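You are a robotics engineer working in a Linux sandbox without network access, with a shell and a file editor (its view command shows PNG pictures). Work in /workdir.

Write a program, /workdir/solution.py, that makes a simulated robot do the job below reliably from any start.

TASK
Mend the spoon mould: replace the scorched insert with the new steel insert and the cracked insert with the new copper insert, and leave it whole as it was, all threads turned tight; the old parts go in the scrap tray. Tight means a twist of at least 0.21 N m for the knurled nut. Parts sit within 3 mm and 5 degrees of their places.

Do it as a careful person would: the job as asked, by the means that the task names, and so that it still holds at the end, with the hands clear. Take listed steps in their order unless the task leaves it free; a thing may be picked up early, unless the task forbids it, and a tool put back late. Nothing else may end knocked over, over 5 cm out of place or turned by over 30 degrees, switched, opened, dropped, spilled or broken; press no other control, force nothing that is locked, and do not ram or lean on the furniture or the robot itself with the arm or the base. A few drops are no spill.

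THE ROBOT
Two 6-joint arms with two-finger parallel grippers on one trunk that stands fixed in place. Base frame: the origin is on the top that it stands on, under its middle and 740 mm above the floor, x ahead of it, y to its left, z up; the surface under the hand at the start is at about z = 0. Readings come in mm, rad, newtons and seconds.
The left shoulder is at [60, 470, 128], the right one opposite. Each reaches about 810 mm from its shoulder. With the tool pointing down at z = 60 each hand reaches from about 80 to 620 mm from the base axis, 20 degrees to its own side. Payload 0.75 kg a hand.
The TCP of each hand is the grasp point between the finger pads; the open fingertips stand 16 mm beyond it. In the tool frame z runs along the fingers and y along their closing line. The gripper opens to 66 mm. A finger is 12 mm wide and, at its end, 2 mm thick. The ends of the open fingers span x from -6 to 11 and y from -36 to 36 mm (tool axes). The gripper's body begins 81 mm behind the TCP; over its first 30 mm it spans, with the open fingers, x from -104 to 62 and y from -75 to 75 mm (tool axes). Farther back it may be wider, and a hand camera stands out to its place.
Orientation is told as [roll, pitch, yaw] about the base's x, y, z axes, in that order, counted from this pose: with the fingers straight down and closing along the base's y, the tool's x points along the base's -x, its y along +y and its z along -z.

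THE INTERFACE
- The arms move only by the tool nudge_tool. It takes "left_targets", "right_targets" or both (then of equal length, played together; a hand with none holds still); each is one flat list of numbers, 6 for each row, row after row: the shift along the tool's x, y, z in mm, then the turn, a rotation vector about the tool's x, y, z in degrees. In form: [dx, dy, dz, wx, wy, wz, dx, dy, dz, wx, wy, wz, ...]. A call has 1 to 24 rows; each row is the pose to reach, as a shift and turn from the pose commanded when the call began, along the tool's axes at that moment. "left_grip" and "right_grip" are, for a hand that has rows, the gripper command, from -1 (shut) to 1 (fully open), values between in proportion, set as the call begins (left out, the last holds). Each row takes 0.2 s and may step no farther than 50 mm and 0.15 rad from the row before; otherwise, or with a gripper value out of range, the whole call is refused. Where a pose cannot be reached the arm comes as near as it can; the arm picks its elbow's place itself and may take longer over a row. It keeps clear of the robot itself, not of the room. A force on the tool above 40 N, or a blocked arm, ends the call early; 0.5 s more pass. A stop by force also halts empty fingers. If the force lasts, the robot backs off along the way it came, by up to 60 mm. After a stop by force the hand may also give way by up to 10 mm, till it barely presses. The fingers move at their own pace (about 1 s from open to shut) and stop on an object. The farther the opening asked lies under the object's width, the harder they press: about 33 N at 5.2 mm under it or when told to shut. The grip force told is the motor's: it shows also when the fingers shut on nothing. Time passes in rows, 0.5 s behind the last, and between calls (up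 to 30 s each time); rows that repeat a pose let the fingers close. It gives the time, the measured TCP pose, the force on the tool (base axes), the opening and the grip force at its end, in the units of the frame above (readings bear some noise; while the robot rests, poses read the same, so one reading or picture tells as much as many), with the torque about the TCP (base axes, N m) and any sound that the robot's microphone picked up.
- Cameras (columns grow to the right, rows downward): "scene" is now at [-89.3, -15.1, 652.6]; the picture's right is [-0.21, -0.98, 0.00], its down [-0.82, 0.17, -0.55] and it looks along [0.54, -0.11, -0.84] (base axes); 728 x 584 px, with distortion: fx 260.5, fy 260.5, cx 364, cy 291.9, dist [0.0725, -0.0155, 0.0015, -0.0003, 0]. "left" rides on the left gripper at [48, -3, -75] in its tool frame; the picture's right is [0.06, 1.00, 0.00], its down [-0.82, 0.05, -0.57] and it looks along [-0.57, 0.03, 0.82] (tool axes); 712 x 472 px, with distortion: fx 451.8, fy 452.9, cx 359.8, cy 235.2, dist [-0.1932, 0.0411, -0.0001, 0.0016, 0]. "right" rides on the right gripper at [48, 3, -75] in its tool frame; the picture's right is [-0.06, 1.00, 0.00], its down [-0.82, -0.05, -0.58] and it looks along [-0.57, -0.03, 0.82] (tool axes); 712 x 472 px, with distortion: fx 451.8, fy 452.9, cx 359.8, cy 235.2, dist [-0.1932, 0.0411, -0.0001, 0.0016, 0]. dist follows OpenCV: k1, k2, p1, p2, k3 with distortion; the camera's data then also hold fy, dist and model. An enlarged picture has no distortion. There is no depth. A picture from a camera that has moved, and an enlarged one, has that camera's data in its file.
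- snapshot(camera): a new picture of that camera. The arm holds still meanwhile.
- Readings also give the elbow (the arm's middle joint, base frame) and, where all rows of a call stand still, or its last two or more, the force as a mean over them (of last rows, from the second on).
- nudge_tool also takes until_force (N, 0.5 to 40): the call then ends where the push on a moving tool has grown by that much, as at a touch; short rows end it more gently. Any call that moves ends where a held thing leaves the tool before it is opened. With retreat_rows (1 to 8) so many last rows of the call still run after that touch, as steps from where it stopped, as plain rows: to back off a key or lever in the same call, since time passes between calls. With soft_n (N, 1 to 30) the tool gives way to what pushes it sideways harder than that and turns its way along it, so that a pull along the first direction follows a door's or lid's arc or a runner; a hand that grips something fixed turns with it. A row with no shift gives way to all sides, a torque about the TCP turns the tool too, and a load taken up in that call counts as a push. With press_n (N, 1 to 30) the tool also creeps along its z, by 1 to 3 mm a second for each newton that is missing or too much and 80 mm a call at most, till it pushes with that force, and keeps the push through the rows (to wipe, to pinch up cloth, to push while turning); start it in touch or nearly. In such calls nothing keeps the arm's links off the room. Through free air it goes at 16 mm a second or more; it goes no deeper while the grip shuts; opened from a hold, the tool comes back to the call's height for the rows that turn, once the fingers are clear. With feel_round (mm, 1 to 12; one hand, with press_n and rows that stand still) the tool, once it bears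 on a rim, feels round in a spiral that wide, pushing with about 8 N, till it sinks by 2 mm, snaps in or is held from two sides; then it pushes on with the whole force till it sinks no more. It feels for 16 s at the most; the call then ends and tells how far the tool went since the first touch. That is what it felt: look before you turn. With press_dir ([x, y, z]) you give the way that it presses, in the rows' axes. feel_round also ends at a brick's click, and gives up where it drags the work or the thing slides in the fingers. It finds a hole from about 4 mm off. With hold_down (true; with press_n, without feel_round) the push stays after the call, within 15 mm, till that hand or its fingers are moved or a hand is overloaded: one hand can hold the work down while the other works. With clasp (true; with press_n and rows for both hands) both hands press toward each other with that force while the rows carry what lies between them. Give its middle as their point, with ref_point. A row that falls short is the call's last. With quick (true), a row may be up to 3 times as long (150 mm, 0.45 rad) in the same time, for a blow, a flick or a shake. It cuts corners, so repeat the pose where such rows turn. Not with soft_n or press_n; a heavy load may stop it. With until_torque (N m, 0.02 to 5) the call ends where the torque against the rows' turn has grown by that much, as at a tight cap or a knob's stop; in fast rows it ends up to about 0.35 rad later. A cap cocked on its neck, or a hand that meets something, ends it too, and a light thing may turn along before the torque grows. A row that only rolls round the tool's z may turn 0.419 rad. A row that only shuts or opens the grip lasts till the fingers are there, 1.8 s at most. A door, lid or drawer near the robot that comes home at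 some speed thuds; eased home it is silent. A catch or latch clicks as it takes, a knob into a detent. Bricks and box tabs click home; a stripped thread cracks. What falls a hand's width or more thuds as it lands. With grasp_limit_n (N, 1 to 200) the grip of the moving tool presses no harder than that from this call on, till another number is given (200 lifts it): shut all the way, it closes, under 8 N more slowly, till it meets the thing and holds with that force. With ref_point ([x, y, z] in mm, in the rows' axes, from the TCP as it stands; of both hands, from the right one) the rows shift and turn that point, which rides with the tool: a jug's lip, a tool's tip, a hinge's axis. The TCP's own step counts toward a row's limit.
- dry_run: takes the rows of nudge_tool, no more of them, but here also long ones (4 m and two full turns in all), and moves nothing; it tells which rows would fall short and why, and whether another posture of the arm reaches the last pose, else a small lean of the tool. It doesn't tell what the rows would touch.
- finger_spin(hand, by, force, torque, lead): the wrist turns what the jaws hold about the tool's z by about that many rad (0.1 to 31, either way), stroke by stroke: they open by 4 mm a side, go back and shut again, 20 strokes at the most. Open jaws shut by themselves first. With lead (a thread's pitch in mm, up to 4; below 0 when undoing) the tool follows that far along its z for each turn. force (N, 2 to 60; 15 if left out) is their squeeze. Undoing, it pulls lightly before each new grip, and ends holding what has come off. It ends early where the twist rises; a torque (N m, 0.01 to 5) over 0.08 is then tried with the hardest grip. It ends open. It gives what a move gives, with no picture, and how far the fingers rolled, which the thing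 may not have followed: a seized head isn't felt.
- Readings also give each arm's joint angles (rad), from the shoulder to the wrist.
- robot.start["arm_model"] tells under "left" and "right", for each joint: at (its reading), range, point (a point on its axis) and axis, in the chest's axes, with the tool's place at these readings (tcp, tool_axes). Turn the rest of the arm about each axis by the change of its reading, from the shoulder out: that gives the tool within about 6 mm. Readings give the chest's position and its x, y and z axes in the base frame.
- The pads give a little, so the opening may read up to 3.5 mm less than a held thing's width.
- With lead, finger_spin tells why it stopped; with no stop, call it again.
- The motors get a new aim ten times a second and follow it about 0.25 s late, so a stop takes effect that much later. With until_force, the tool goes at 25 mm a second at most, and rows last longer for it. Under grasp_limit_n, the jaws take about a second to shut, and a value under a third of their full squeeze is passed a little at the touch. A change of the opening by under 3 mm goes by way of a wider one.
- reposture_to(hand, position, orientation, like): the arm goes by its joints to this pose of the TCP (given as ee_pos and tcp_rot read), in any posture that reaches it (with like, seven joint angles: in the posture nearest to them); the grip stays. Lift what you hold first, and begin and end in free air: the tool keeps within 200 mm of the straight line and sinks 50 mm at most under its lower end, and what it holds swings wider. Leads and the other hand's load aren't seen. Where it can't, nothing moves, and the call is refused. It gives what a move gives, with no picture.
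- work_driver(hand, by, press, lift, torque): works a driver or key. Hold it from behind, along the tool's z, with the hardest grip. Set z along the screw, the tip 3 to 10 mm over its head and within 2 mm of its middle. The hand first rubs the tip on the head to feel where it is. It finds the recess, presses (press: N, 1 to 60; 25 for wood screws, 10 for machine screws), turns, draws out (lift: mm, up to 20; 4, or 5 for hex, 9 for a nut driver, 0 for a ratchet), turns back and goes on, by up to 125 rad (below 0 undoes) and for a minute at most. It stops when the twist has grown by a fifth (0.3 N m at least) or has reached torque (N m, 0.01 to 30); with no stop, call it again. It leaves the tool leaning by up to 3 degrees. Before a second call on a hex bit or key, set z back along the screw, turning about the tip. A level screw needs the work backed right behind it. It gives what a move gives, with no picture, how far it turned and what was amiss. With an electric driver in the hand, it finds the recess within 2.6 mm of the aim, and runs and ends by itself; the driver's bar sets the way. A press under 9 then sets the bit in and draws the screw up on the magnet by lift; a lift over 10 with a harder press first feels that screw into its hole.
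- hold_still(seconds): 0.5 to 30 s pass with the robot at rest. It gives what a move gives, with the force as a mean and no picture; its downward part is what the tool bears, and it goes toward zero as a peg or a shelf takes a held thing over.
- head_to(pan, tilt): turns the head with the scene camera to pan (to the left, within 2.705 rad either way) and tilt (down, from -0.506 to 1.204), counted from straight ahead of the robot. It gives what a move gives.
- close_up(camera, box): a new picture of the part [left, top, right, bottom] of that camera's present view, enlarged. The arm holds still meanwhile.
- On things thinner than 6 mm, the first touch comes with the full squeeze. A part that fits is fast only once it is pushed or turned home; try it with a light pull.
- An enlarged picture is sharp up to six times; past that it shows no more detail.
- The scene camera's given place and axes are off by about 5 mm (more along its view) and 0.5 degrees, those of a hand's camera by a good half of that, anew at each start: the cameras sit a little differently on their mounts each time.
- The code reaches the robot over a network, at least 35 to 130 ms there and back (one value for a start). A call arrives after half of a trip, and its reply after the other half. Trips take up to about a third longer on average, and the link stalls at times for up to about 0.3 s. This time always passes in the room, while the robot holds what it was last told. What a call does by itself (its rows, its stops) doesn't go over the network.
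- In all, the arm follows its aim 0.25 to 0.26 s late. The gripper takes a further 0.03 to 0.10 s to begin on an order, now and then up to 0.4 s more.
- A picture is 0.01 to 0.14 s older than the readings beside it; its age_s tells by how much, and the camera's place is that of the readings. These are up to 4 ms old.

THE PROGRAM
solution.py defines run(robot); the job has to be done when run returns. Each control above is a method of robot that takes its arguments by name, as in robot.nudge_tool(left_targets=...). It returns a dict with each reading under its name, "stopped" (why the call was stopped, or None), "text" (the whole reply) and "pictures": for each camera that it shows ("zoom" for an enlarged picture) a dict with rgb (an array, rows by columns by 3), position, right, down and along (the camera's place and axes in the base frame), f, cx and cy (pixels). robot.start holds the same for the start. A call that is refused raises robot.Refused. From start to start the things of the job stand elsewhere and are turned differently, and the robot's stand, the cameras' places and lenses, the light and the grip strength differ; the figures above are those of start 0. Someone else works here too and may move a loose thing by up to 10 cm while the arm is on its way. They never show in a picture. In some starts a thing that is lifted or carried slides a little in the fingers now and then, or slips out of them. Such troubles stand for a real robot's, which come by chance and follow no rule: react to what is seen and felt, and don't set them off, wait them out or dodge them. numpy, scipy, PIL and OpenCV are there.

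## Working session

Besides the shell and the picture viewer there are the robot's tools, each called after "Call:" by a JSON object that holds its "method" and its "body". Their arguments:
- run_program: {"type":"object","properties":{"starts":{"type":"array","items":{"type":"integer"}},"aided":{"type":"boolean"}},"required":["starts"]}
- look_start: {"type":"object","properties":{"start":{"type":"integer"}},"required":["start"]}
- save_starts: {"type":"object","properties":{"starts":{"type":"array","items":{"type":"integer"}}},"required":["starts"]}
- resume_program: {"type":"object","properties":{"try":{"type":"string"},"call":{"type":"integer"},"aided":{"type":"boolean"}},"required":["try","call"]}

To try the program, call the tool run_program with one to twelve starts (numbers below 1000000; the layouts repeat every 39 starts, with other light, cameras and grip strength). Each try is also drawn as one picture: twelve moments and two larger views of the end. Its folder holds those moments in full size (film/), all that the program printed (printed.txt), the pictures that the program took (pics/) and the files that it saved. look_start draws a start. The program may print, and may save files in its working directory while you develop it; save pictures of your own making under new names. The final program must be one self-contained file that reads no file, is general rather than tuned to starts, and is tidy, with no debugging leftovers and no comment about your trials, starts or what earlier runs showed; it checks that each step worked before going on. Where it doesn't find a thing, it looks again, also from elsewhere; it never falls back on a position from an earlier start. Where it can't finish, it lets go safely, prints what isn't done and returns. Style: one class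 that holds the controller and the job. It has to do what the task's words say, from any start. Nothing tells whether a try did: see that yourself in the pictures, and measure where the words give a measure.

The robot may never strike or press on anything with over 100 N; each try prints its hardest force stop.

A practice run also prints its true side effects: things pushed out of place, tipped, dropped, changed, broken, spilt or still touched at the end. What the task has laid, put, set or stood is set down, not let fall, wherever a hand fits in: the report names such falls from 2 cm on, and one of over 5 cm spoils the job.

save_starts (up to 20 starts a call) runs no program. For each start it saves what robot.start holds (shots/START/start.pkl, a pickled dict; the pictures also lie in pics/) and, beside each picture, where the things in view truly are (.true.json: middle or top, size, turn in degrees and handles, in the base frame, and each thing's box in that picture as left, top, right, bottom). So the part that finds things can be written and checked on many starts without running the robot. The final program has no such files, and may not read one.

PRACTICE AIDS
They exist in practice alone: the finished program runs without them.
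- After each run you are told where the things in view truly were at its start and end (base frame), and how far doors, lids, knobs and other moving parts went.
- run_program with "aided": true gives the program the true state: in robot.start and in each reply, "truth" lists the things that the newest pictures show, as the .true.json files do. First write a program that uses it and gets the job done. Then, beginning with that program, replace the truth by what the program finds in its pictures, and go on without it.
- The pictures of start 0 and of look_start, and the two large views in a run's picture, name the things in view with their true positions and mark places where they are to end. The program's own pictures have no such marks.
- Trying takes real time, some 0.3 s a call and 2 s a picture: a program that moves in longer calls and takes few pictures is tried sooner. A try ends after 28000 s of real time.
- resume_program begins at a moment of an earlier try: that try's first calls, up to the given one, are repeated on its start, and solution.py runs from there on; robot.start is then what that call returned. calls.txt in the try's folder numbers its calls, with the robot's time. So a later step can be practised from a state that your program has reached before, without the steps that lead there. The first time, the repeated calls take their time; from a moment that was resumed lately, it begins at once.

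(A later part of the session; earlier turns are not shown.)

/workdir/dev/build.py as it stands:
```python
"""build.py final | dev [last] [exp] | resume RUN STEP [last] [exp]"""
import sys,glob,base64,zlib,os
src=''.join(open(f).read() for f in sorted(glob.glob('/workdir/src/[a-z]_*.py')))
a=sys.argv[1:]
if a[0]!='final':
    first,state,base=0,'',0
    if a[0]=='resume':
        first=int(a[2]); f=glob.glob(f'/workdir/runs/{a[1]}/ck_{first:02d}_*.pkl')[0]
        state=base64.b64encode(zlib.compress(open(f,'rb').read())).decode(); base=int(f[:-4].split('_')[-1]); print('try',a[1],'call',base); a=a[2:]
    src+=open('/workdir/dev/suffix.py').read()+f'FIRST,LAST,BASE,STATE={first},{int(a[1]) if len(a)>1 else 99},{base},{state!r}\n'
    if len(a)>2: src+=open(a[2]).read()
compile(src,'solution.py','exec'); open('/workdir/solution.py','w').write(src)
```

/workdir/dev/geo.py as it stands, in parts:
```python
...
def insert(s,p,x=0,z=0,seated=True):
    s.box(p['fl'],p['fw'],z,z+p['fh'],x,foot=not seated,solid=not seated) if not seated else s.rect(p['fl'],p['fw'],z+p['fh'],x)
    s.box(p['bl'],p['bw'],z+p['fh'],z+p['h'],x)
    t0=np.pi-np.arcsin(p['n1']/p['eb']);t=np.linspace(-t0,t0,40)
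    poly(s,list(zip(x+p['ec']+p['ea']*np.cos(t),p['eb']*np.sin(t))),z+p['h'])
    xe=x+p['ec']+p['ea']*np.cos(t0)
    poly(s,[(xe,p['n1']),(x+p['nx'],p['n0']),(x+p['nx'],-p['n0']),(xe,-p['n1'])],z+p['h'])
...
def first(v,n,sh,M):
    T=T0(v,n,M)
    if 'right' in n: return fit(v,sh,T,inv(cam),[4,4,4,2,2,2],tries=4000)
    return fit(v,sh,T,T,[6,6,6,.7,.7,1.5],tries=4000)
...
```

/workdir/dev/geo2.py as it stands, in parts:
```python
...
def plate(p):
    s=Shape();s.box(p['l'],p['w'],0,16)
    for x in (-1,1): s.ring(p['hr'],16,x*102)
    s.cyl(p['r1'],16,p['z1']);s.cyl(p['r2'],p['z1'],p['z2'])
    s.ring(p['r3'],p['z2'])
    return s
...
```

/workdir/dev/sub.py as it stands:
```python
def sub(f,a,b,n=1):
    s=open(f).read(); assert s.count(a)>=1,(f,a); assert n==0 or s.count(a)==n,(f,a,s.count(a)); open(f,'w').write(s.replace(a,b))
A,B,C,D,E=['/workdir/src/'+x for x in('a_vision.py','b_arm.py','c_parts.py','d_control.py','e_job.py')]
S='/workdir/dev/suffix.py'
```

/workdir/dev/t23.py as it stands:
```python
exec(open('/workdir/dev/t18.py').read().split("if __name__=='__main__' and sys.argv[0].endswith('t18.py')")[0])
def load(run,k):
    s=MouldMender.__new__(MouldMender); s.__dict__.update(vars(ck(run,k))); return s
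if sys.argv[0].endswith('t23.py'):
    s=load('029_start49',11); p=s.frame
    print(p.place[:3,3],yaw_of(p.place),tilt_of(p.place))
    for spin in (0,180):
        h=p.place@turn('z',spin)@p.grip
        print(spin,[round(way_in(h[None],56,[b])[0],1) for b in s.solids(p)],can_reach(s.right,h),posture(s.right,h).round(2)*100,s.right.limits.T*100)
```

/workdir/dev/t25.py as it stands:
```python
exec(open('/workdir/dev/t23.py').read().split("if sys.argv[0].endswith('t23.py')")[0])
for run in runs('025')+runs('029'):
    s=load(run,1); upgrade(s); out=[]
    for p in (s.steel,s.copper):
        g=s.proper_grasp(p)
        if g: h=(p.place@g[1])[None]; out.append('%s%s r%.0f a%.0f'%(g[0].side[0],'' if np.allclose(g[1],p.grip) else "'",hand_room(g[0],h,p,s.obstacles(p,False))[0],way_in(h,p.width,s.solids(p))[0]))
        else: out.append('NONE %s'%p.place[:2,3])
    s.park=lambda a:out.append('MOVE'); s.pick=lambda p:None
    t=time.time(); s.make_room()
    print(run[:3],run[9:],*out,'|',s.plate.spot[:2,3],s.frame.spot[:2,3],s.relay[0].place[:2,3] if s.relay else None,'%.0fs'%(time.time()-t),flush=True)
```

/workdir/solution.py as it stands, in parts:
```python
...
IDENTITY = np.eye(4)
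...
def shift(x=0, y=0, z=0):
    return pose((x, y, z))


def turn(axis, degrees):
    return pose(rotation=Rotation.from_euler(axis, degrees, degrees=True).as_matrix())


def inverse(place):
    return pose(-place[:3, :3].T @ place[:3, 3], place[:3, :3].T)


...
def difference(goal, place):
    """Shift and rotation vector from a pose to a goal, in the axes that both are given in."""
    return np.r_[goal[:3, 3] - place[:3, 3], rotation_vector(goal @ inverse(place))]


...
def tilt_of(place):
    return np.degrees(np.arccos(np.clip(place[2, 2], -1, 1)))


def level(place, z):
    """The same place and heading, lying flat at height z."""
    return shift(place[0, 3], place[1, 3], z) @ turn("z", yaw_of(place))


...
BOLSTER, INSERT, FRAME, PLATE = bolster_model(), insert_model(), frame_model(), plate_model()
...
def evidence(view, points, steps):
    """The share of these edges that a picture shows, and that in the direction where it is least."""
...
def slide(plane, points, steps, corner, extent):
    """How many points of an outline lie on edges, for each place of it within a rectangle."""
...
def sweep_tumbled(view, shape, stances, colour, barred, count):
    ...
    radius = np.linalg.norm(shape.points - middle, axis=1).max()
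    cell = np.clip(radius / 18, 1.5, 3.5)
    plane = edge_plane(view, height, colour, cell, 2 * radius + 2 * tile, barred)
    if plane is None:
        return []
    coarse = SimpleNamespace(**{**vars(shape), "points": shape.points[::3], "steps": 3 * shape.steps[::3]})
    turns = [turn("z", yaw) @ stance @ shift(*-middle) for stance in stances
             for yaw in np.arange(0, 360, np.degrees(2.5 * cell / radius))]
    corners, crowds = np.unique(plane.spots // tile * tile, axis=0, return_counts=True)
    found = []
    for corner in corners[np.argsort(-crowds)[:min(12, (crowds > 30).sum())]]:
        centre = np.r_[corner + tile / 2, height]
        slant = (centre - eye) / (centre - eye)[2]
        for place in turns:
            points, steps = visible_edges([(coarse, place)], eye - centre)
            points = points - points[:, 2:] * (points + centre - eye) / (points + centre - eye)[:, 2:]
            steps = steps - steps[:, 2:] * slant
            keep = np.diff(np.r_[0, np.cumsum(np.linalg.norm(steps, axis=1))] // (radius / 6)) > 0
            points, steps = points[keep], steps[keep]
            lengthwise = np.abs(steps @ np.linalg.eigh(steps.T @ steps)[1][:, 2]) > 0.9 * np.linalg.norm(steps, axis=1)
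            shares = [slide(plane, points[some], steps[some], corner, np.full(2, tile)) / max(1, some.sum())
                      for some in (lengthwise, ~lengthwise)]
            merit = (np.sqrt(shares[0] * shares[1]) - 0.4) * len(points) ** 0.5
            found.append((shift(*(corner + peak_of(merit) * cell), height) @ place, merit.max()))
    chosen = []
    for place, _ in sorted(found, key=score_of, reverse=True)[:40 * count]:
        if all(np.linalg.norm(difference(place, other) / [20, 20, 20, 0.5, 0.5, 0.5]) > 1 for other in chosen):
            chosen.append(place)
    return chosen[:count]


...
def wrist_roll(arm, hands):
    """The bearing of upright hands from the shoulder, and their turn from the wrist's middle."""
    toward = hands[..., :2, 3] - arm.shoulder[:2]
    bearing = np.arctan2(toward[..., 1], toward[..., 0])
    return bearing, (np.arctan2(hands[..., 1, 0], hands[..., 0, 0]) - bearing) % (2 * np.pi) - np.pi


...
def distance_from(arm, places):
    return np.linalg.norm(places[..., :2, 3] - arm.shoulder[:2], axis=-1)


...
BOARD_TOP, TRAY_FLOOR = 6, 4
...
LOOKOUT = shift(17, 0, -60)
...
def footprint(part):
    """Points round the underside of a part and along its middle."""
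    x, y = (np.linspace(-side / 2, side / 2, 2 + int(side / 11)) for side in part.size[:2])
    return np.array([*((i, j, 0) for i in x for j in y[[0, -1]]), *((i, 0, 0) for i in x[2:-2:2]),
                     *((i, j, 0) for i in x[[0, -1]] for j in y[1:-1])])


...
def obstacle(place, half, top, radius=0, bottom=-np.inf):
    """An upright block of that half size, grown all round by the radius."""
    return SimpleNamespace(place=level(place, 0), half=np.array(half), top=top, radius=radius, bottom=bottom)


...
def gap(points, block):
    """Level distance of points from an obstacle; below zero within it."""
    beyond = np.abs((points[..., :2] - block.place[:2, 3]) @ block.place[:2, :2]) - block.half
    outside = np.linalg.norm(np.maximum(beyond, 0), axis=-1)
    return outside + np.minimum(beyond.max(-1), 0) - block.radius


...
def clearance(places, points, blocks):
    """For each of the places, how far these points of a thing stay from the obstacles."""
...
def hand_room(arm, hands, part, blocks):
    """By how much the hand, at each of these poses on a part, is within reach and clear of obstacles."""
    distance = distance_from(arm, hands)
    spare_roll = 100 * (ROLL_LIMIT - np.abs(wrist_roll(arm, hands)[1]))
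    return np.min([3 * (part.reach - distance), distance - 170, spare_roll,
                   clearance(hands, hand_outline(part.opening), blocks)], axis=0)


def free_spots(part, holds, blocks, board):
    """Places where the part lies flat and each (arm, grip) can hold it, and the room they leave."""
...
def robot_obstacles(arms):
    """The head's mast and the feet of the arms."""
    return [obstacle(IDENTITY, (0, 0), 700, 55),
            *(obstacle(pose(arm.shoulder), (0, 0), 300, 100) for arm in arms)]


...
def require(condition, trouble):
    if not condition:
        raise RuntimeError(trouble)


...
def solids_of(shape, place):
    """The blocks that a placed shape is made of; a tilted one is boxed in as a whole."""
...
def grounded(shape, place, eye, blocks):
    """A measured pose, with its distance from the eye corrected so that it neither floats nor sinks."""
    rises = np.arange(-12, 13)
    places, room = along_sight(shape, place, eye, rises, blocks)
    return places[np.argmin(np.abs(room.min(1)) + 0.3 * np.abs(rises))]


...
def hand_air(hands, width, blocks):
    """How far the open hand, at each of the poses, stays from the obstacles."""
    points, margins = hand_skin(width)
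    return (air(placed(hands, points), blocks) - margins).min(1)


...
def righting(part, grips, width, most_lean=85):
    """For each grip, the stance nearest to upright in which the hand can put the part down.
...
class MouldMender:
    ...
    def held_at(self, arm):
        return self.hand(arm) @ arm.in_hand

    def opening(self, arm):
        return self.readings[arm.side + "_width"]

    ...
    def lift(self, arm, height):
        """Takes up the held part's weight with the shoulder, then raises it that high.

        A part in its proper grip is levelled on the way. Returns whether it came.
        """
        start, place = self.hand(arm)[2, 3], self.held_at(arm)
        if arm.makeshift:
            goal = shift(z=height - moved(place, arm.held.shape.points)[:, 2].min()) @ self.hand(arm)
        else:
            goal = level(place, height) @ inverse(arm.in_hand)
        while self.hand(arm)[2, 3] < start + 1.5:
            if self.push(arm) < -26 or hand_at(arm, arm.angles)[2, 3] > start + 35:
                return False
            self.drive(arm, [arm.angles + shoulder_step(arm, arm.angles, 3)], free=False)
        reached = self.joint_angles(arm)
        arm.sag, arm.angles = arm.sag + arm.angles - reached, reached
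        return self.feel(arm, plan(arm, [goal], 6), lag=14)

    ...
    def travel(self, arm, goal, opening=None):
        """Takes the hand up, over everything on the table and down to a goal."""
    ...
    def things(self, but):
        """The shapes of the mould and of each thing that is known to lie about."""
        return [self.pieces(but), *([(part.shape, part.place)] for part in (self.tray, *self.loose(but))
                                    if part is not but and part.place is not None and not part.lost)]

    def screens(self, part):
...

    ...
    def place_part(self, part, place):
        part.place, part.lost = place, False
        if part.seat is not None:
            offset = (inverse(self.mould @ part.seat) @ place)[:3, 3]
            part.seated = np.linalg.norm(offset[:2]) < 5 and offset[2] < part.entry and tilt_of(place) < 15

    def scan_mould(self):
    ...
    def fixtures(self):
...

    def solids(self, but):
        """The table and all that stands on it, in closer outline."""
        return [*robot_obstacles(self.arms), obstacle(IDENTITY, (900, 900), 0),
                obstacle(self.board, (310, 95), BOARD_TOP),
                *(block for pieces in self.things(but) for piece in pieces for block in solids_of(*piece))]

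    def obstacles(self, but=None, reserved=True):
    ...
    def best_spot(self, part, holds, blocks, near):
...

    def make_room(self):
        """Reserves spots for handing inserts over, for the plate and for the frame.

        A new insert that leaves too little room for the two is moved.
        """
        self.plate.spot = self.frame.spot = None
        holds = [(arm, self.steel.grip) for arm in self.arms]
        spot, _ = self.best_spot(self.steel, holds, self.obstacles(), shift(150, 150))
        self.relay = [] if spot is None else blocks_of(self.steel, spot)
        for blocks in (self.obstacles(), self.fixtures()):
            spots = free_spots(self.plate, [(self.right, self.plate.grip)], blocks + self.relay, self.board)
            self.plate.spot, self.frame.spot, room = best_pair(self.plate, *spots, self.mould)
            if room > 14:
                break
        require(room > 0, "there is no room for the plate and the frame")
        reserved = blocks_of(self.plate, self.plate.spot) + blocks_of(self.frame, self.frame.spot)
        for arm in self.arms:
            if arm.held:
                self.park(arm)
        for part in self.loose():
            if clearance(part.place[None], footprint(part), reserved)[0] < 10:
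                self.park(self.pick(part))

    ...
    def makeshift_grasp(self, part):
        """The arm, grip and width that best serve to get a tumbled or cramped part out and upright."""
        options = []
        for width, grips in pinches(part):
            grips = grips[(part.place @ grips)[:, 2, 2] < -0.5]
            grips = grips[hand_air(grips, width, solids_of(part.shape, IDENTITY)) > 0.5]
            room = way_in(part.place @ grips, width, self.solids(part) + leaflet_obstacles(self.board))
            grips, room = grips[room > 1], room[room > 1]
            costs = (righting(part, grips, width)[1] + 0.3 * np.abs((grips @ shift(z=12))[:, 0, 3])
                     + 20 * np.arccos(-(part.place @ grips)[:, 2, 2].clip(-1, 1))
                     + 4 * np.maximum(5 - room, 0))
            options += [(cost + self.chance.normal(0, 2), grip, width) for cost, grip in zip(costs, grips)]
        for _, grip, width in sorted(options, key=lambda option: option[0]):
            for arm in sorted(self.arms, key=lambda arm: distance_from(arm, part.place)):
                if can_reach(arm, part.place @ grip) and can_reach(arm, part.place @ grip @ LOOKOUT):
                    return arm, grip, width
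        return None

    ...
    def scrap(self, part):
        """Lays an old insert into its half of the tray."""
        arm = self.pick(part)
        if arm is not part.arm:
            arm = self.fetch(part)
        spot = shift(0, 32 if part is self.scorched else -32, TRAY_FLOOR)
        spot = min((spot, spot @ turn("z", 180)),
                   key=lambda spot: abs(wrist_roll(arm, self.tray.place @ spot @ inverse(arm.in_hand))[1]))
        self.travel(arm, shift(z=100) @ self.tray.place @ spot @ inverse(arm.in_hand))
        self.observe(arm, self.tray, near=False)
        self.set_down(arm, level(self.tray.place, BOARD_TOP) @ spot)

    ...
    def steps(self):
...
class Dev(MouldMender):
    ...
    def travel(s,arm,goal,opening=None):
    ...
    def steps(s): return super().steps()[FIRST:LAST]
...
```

```bash
cd /workdir; for r in 029_start46 029_start54; do echo $r; grep -v "recognise" runs/$r/log.txt | grep -B7 -A3 "PRINT.*has met" | cut -c1-210 | head -60; done
```

```text
029_start46
 443   627 p88  find_mould ['0.72'] [ 0.  -0.2  0. ] [ 0.  0. -0.]
 447   627 p92  SEARCH cracked insert True pics 4 cpu 26 [-47.1 -94.4  14. ] [-66.3  -2.3  12.5] t66 TRUE [-47.9 -90.5 -10. ] yaw 14 tilt 105
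 454   627 p99  TAKE cracked insert left makeshift 23 lean 29 air 3.9 tilt 66 [  7.4 -17.1  11.5] [  90.    0. -160.]
 456   663 p99  travel left [142.7 -57.   97.6] miss [ 3.3  2.   6.7]
 457   663 p100  observe cracked insert 0.65 [-49.4 -81.5  -5.6] [-64.3  -1.5  12.9] TRUE [-47.9 -90.5 -10. ] yaw 14 tilt 105
 459   666 p101  observe cracked insert 0.70 [-49.3 -81.3  -4.9] [-64.5  -2.   13.7] TRUE [-49.  -89.7 -10. ] yaw 15 tilt 105
 462   669 p101  settle 3 [ 3.6  3.1 -2.9] -> [ 0.1  0.2 -0.6] [ 4.3  1.   2.4] sag [ -3.2 -33.5  -0.3  -4.    1.2   0.9]
 466   674 p101 PRINT While scrapping the cracked insert: the left hand has met something.
 466   674 p101 RECOVER ['While scrapping the cracked insert: the left hand has met something.']
 470   684 p101  travel left [ 300.  440.  220.] miss [ 1.5 -3.1 10.3]
 471   684 p102 MOVED cracked insert [172.0, -44.0, 19.0] -83.0 -> [188.0, -38.0, 19.0] -84.0 tilt 105
029_start54
 547   781 p123  find_mould ['0.78'] [-0.   0.1  0. ] [ 0.  0. -0.]
 551   781 p127  SEARCH copper insert True pics 4 cpu 12 [-52.  -70.3   0.8] [ 1.8 -1.   4.7] t2 TRUE [-52.  -69.8   0. ] yaw 5 tilt 0
 558   781 p134  TAKE copper insert right makeshift 34 lean 2 air -1.3 tilt 2 [-25.5   0.   26. ] [180.   0.  -0.]
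 559   801 p134  travel right [248.9 -67.5  92.6] miss [ 0.6  0.2  2.1]
 560   801 p135  observe copper insert 0.68 [-49.1 -70.9   3.7] [ 1.6 -1.8  4.6] TRUE [-52.  -69.8   0. ] yaw 5 tilt 0
 562   803 p136  observe copper insert 0.74 [-49.1 -71.4   3.6] [ 1.9 -2.7  5. ] TRUE [-52.  -69.8   0. ] yaw 5 tilt 0
 563   805 p136  settle 1 [-1.1 -0.  -5.6] -> [-0.5  0.2  1.7] [-0.4 -0.  -0.1] sag [ -1.6 -28.4   0.9   0.6  -3.5  -2.2]
 575   817 p136 PRINT While fitting the copper insert: the right hand has met something.
 575   817 p136 RECOVER ['While fitting the copper insert: the right hand has met something.']
 579   826 p136  travel right [ 300. -440.  220.] miss [ 0.8  3.9 -2.4]
 581   826 p138  find_mould ['0.78'] [-0.5  0.6  0. ] [ 0.   0.  -0.1]
 589   826 p146  TAKE copper insert right makeshift 34 lean 3 air 0.6 tilt 3 [-25.5   0.   26. ] [180.   0.  -0.]
 590   835 p146  travel right [247.3 -67.8  95.1] miss [-3.9  1.6 11.9]
 591   835 p147  observe copper insert 0.66 [-48.1 -70.4   5.5] [ 1.9 -4.2  5.3] TRUE [-52.  -69.8   0. ] yaw 5 tilt 0
 593   837 p148  observe copper insert 0.72 [-48.4 -71.    4.9] [ 2.  -4.3  5.3] TRUE [-52.  -69.8   0. ] yaw 5 tilt 0
 595   839 p148  settle 2 [-2.9 -1.2 -6.3] -> [-1.1 -0.1 -0.1] [ 0.2 -0.2 -0.2] sag [ -2.2 -17.9  -2.6   0.9  -1.3  -2.3]
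 596   840 p148 PRINT While fitting the copper insert: the right hand has met something.
 596   840 p148 RECOVER ['While fitting the copper insert: the right hand has met something.']
 600   849 p148  travel right [ 300. -440.  220.] miss [ 0.4  0.1 -2.3]
 602   849 p150  find_mould ['0.78'] [-0.   0.3  0. ] [ 0.  0. -0.]
 610   849 p158  TAKE copper insert right makeshift 34 lean 5 air 0.0 tilt 5 [-25.5   0.   26. ] [180.   0.  -0.]
 611   858 p158  travel right [248.2 -65.6  96. ] miss [ 0.3  0.1 -0.7]
 612   858 p159  observe copper insert 0.67 [-48.2 -71.4   4.5] [ 1.8 -4.1  5.1] TRUE [-52.  -69.8   0. ] yaw 5 tilt 0
 614   860 p160  observe copper insert 0.72 [-48.5 -71.4   4.6] [ 2.2 -3.7  5. ] TRUE [-52.  -69.8   0. ] yaw 5 tilt 0
 615   862 p160  settle 1 [-1.4 -1.2 -5.7] -> [ 0.3  0.7  1.2] [ 0.2 -0.4 -0.1] sag [ -1.2 -15.4   0.2  -0.   -4.1  -1.3]
 616   863 p160 PRINT While fitting the copper insert: the right hand has met something.
 616   863 p160 RECOVER ['While fitting the copper insert: the right hand has met something.']
 620   872 p160  travel right [ 300. -440.  220.] miss [ 0.3  0.3 -0. ]
 622   872 p162  find_mould ['0.77'] [-0.1 -0.   0. ] [ 0.  0. -0.]
```

```bash
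cd /workdir; awk 'length>105 {print FILENAME": "FNR": "length": "$0}' src/*.py; grep -n "def \|^[A-Z_, ]* = " src/*.py | sed -E 's/.*def ([a-z_]+).*/\1/' | grep -v "=" | while read n; do c=$(cat src/*.py | grep -c "\b$n\b"); [ $c -lt 2 ] && echo unused $n; done
```

```text
src/a_vision.py: 541: 107:     coarse = SimpleNamespace(**{**vars(shape), "points": shape.points[::3], "steps": 3 * shape.steps[::3]})
src/a_vision.py: 555: 119:             lengthwise = np.abs(steps @ np.linalg.eigh(steps.T @ steps)[1][:, 2]) > 0.9 * np.linalg.norm(steps, axis=1)
src/a_vision.py: 556: 108:             shares = [slide(plane, points[some], steps[some], corner, np.full(2, tile)) / max(1, some.sum())
src/a_vision.py: 562: 111:         if all(np.linalg.norm(difference(place, other) / [20, 20, 20, 0.5, 0.5, 0.5]) > 1 for other in chosen):
src/c_parts.py: 57: 109:     return SimpleNamespace(place=level(place, 0), half=np.array(half), top=top, radius=radius, bottom=bottom)
src/c_parts.py: 92: 108:         room = np.minimum(room, np.where(points[..., 2] < block.top + 6, gap(points, block), np.inf).min(1))
src/c_parts.py: 230: 109:     return [(width, np.concatenate([middle @ swings for middle in some])) for width, some in middles.items()]
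src/c_parts.py: 255: 112:     return np.min([hand_air(hands @ back, width, blocks) for back in (IDENTITY, shift(z=-25), LOOKOUT)], axis=0)
src/c_parts.py: 272: 114:         cost = tilt + 0.3 * np.degrees(lean) + 100 * np.maximum(hand_depth + 1 - depth + in_part @ grip[:3, 3], 0)
src/e_job.py: 28: 108:                 part.place = place @ (part.seat if self.mould is None else inverse(self.mould) @ part.place)
src/e_job.py: 35: 107:             part.seated = np.linalg.norm(offset[:2]) < 5 and offset[2] < part.entry and tilt_of(place) < 15
src/e_job.py: 185: 112:             score = np.mean(evidence(view, points, steps)) * min(1, in_sight + 0.4) * min(1, 0.2 + 2 * coloured)
src/e_job.py: 214: 110:                 if part.shape is not INSERT and part.place is not None and place[:, 0] @ part.place[:, 0] < 0:
src/e_job.py: 249: 106:         for old, new, (_, seat) in zip((self.scorched, self.cracked), (self.steel, self.copper), pockets):
src/e_job.py: 264: 107:                 *(block for pieces in self.things(but) for piece in pieces for block in solids_of(*piece))]
src/e_job.py: 292: 108:             spots = free_spots(self.plate, [(self.right, self.plate.grip)], blocks + self.relay, self.board)
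src/e_job.py: 339: 107:             options += [(cost + self.chance.normal(0, 2), grip, width) for cost, grip in zip(costs, grips)]
src/e_job.py: 394: 106:         """Puts the shut fingertips on a part that is too cramped to grasp, and pulls it into the open."""
src/e_job.py: 396: 107:         pull = pulls[np.argmax(clearance(pulls @ part.place, footprint(part) + [0, 0, 14], solids)), :3, 3]
src/e_job.py: 399: 109:         rooms = [hand_room(arm, hands, part, solids) - 0.02 * distance_from(arm, hands) for arm in self.arms]
src/e_job.py: 423: 111:                 part.place = grounded(part.shape, part.place, part.place[:3, 3] + [0, 0, 1], self.solids(part))
src/e_job.py: 458: 111:         require(self.held_at(arm)[2, 3] < spot[2, 3] + 8, f"the {part.name} met something where it was to lie")
src/e_job.py: 467: 106:         """Stances, further holds, obstacles and least room for putting the held part down, best first."""
src/e_job.py: 474: 106:         stances = [righting(part, [inverse(arm.in_hand)], arm.width, lean)[0][0] for lean in (85, 46, 22)]
src/e_job.py: 475: 111:         return [(stance, holds, present, least) for stance in stances for holds, least in ((own, 14), ([], 3))]
src/e_job.py: 481: 107:             spot, room = self.best_spot(part, [(arm, stance @ inverse(arm.in_hand)), *holds], blocks, near)
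src/e_job.py: 648: 107:                    key=lambda spot: abs(wrist_roll(arm, self.tray.place @ spot @ inverse(arm.in_hand))[1]))
unused __init__
```

```bash
cd /workdir; cp -r src dev/src_030; cat > dev/p8.py <<'EOF'
import sys; sys.path.insert(0,'/workdir/dev')
from sub import *
sub(A,'''    coarse = SimpleNamespace(**{**vars(shape), "points": shape.points[::3], "steps": 3 * shape.steps[::3]})
''','''    coarse = SimpleNamespace(points=shape.points[::3], steps=3 * shape.steps[::3], boxes=shape.boxes,
                             posts=shape.posts)
''')
sub(A,'''            lengthwise = np.abs(steps @ np.linalg.eigh(steps.T @ steps)[1][:, 2]) > 0.9 * np.linalg.norm(steps, axis=1)
            shares = [slide(plane, points[some], steps[some], corner, np.full(2, tile)) / max(1, some.sum())
                      for some in (lengthwise, ~lengthwise)]
''','''            main_direction = np.linalg.eigh(steps.T @ steps)[1][:, 2]
            lengthwise = np.abs(steps @ main_direction) > 0.9 * np.linalg.norm(steps, axis=1)
            shares = [slide(plane, points[some], steps[some], corner, extent) / max(1, some.sum())
                      for some in (lengthwise, ~lengthwise)]
''')
sub(A,'''    corners, crowds = np.unique(plane.spots // tile * tile, axis=0, return_counts=True)
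    found = []
''','''    corners, crowds = np.unique(plane.spots // tile * tile, axis=0, return_counts=True)
    found, extent = [], np.full(2, tile)
''')
sub(A,'''    chosen = []
    for place, _ in sorted(found, key=score_of, reverse=True)[:40 * count]:
        if all(np.linalg.norm(difference(place, other) / [20, 20, 20, 0.5, 0.5, 0.5]) > 1 for other in chosen):
''','''    chosen, alike = [], [20, 20, 20, 0.5, 0.5, 0.5]
    for place, _ in sorted(found, key=score_of, reverse=True)[:40 * count]:
        if all(np.linalg.norm(difference(place, other) / alike) > 1 for other in chosen):
''')
sub(C,'''    return SimpleNamespace(place=level(place, 0), half=np.array(half), top=top, radius=radius, bottom=bottom)
''','''    return SimpleNamespace(place=level(place, 0), half=np.array(half), radius=radius,
                           top=top, bottom=bottom)
''')
sub(C,'''        room = np.minimum(room, np.where(points[..., 2] < block.top + 6, gap(points, block), np.inf).min(1))
''','''        low_enough = points[..., 2] < block.top + 6
        room = np.minimum(room, np.where(low_enough, gap(points, block), np.inf).min(1))
''')
sub(C,'''    return [(width, np.concatenate([middle @ swings for middle in some])) for width, some in middles.items()]
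''','''    return [(width, np.concatenate([middle @ swings for middle in some]))
            for width, some in middles.items()]
''')
sub(C,'''    return np.min([hand_air(hands @ back, width, blocks) for back in (IDENTITY, shift(z=-25), LOOKOUT)], axis=0)
''','''    stages = (LOOKOUT, shift(z=-25), IDENTITY)
    return np.min([hand_air(hands @ stage, width, blocks) for stage in stages], axis=0)
''')
sub(C,'''        cost = tilt + 0.3 * np.degrees(lean) + 100 * np.maximum(hand_depth + 1 - depth + in_part @ grip[:3, 3], 0)
''','''        sunk = np.maximum(hand_depth + 1 - depth + in_part @ grip[:3, 3], 0)
        cost = tilt + 0.3 * np.degrees(lean) + 100 * sunk
''')
sub(E,'''                part.place = place @ (part.seat if self.mould is None else inverse(self.mould) @ part.place)
''','''                in_mould = part.seat if self.mould is None else inverse(self.mould) @ part.place
                part.place = place @ in_mould
''')
sub(E,'''            offset = (inverse(self.mould @ part.seat) @ place)[:3, 3]
            part.seated = np.linalg.norm(offset[:2]) < 5 and offset[2] < part.entry and tilt_of(place) < 15
''','''            x, y, z = (inverse(self.mould @ part.seat) @ place)[:3, 3]
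            part.seated = np.hypot(x, y) < 5 and z < part.entry and tilt_of(place) < 15
''')
sub(E,'''            score = np.mean(evidence(view, points, steps)) * min(1, in_sight + 0.4) * min(1, 0.2 + 2 * coloured)
''','''            plausible = min(1, in_sight + 0.4) * min(1, 0.2 + 2 * coloured)
            score = np.mean(evidence(view, points, steps)) * plausible
''')
sub(E,'''                if part.shape is not INSERT and part.place is not None and place[:, 0] @ part.place[:, 0] < 0:
                    place = place @ turn("z", 180)
''','''                turned_round = part.place is not None and place[:, 0] @ part.place[:, 0] < 0
                if turned_round and part.shape is not INSERT:
                    place = place @ turn("z", 180)
''')
sub(E,'''        for old, new, (_, seat) in zip((self.scorched, self.cracked), (self.steel, self.copper), pockets):
''','''        changes = [(self.scorched, self.steel), (self.cracked, self.copper)]
        for (old, new), (_, seat) in zip(changes, pockets):
''')
sub(E,'''        return [*robot_obstacles(self.arms), obstacle(IDENTITY, (900, 900), 0),
                obstacle(self.board, (310, 95), BOARD_TOP),
                *(block for pieces in self.things(but) for piece in pieces for block in solids_of(*piece))]
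''','''        return [*robot_obstacles(self.arms), obstacle(IDENTITY, (900, 900), 0),
                obstacle(self.board, (310, 95), BOARD_TOP),
                *(block for piece in self.screens(but) for block in solids_of(*piece))]
''')
sub(E,'''        for blocks in (self.obstacles(), self.fixtures()):
            spots = free_spots(self.plate, [(self.right, self.plate.grip)], blocks + self.relay, self.board)
''','''        for blocks in (self.obstacles() + self.relay, self.fixtures() + self.relay):
            spots = free_spots(self.plate, [(self.right, self.plate.grip)], blocks, self.board)
''')
sub(E,'''                     + 4 * np.maximum(5 - room, 0))
            options += [(cost + self.chance.normal(0, 2), grip, width) for cost, grip in zip(costs, grips)]
''','''                     + 4 * np.maximum(5 - room, 0) + self.chance.normal(0, 2, len(grips)))
            options += [(cost, grip, width) for cost, grip in zip(costs, grips)]
''')
sub(E,'''"""Puts the shut fingertips on a part that is too cramped to grasp, and pulls it into the open."""''','''"""Puts the shut fingertips on a part too cramped to grasp, and pulls it into the open."""''')
sub(E,'''        pull = pulls[np.argmax(clearance(pulls @ part.place, footprint(part) + [0, 0, 14], solids)), :3, 3]
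''','''        gaps = clearance(pulls @ part.place, footprint(part) + [0, 0, 14], solids)
        pull = pulls[np.argmax(gaps), :3, 3]
''')
sub(E,'''        rooms = [hand_room(arm, hands, part, solids) - 0.02 * distance_from(arm, hands) for arm in self.arms]
''','''        rooms = [hand_room(arm, hands, part, solids) - 0.02 * distance_from(arm, hands)
                 for arm in self.arms]
''')
sub(E,'''                part.place = grounded(part.shape, part.place, part.place[:3, 3] + [0, 0, 1], self.solids(part))
''','''                overhead = part.place[:3, 3] + [0, 0, 1]
                part.place = grounded(part.shape, part.place, overhead, self.solids(part))
''')
sub(E,'''        require(self.held_at(arm)[2, 3] < spot[2, 3] + 8, f"the {part.name} met something where it was to lie")
''','''        require(self.held_at(arm)[2, 3] < spot[2, 3] + 8, f"the {part.name} met something on its spot")
''')
sub(E,'''"""Stances, further holds, obstacles and least room for putting the held part down, best first."""''','''"""Stances, further holds, obstacles and least room for parking the held part, best first."""''')
sub(E,'''        stances = [righting(part, [inverse(arm.in_hand)], arm.width, lean)[0][0] for lean in (85, 46, 22)]
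        return [(stance, holds, present, least) for stance in stances for holds, least in ((own, 14), ([], 3))]
''','''        grips = [inverse(arm.in_hand)]
        stances = [righting(part, grips, arm.width, lean)[0][0] for lean in (85, 46, 22)]
        return [(stance, holds, present, least)
                for stance in stances for holds, least in ((own, 14), ([], 3))]
''')
sub(E,'''            spot, room = self.best_spot(part, [(arm, stance @ inverse(arm.in_hand)), *holds], blocks, near)
''','''            holds = [(arm, stance @ inverse(arm.in_hand)), *holds]
            spot, room = self.best_spot(part, holds, blocks, near)
''')
sub(E,'''        spot = shift(0, 32 if part is self.scorched else -32, TRAY_FLOOR)
        spot = min((spot, spot @ turn("z", 180)),
                   key=lambda spot: abs(wrist_roll(arm, self.tray.place @ spot @ inverse(arm.in_hand))[1]))
        self.travel(arm, shift(z=100) @ self.tray.place @ spot @ inverse(arm.in_hand))
''','''        half, grip = shift(0, 32 if part is self.scorched else -32, TRAY_FLOOR), inverse(arm.in_hand)
        spot = min((half, half @ turn("z", 180)),
                   key=lambda spot: abs(wrist_roll(arm, self.tray.place @ spot @ grip)[1]))
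        self.travel(arm, shift(z=100) @ self.tray.place @ spot @ grip)
''')
sub(E,'''        if arm.makeshift:
            arm.width = max(width, self.opening(arm))
''','''        if arm.makeshift and not part.seated:
            arm.width = max(width, self.opening(arm))
''')
EOF
python dev/p8.py; awk 'length>105 {print FILENAME": "FNR": "length": "$0}' src/*.py; python dev/build.py dev 99 dev/drop.py; tail -3 solution.py | cut -c1-100; timeout 500 python dev/t25.py 2>&1 | tail -5 | cut -c1-200
```

```text
EXPERIMENT=None; DROP=0
FIRST,LAST,BASE,STATE=0,99,0,''
DROP=0.2
029 49 r r21 a12 r r9 a5 | [ 120. -160.] [  30. -210.] [150.  80.] 2s
029 52 l r118 a11 l r20 a11 | [ 170. -110.] [  80. -200.] [150.  80.] 3s
029 54 l' r37 a10 l r26 a11 | [ 150. -140.] [  60. -220.] [140.  80.] 2s
029 57 r r23 a-5 l' r52 a11 | [ 110. -250.] [  30. -190.] [120. -80.] 1s
029 58 r r71 a11 l' r-5 a10 MOVE | [ 160. -110.] [  70. -200.] [150.  80.] 3s
```

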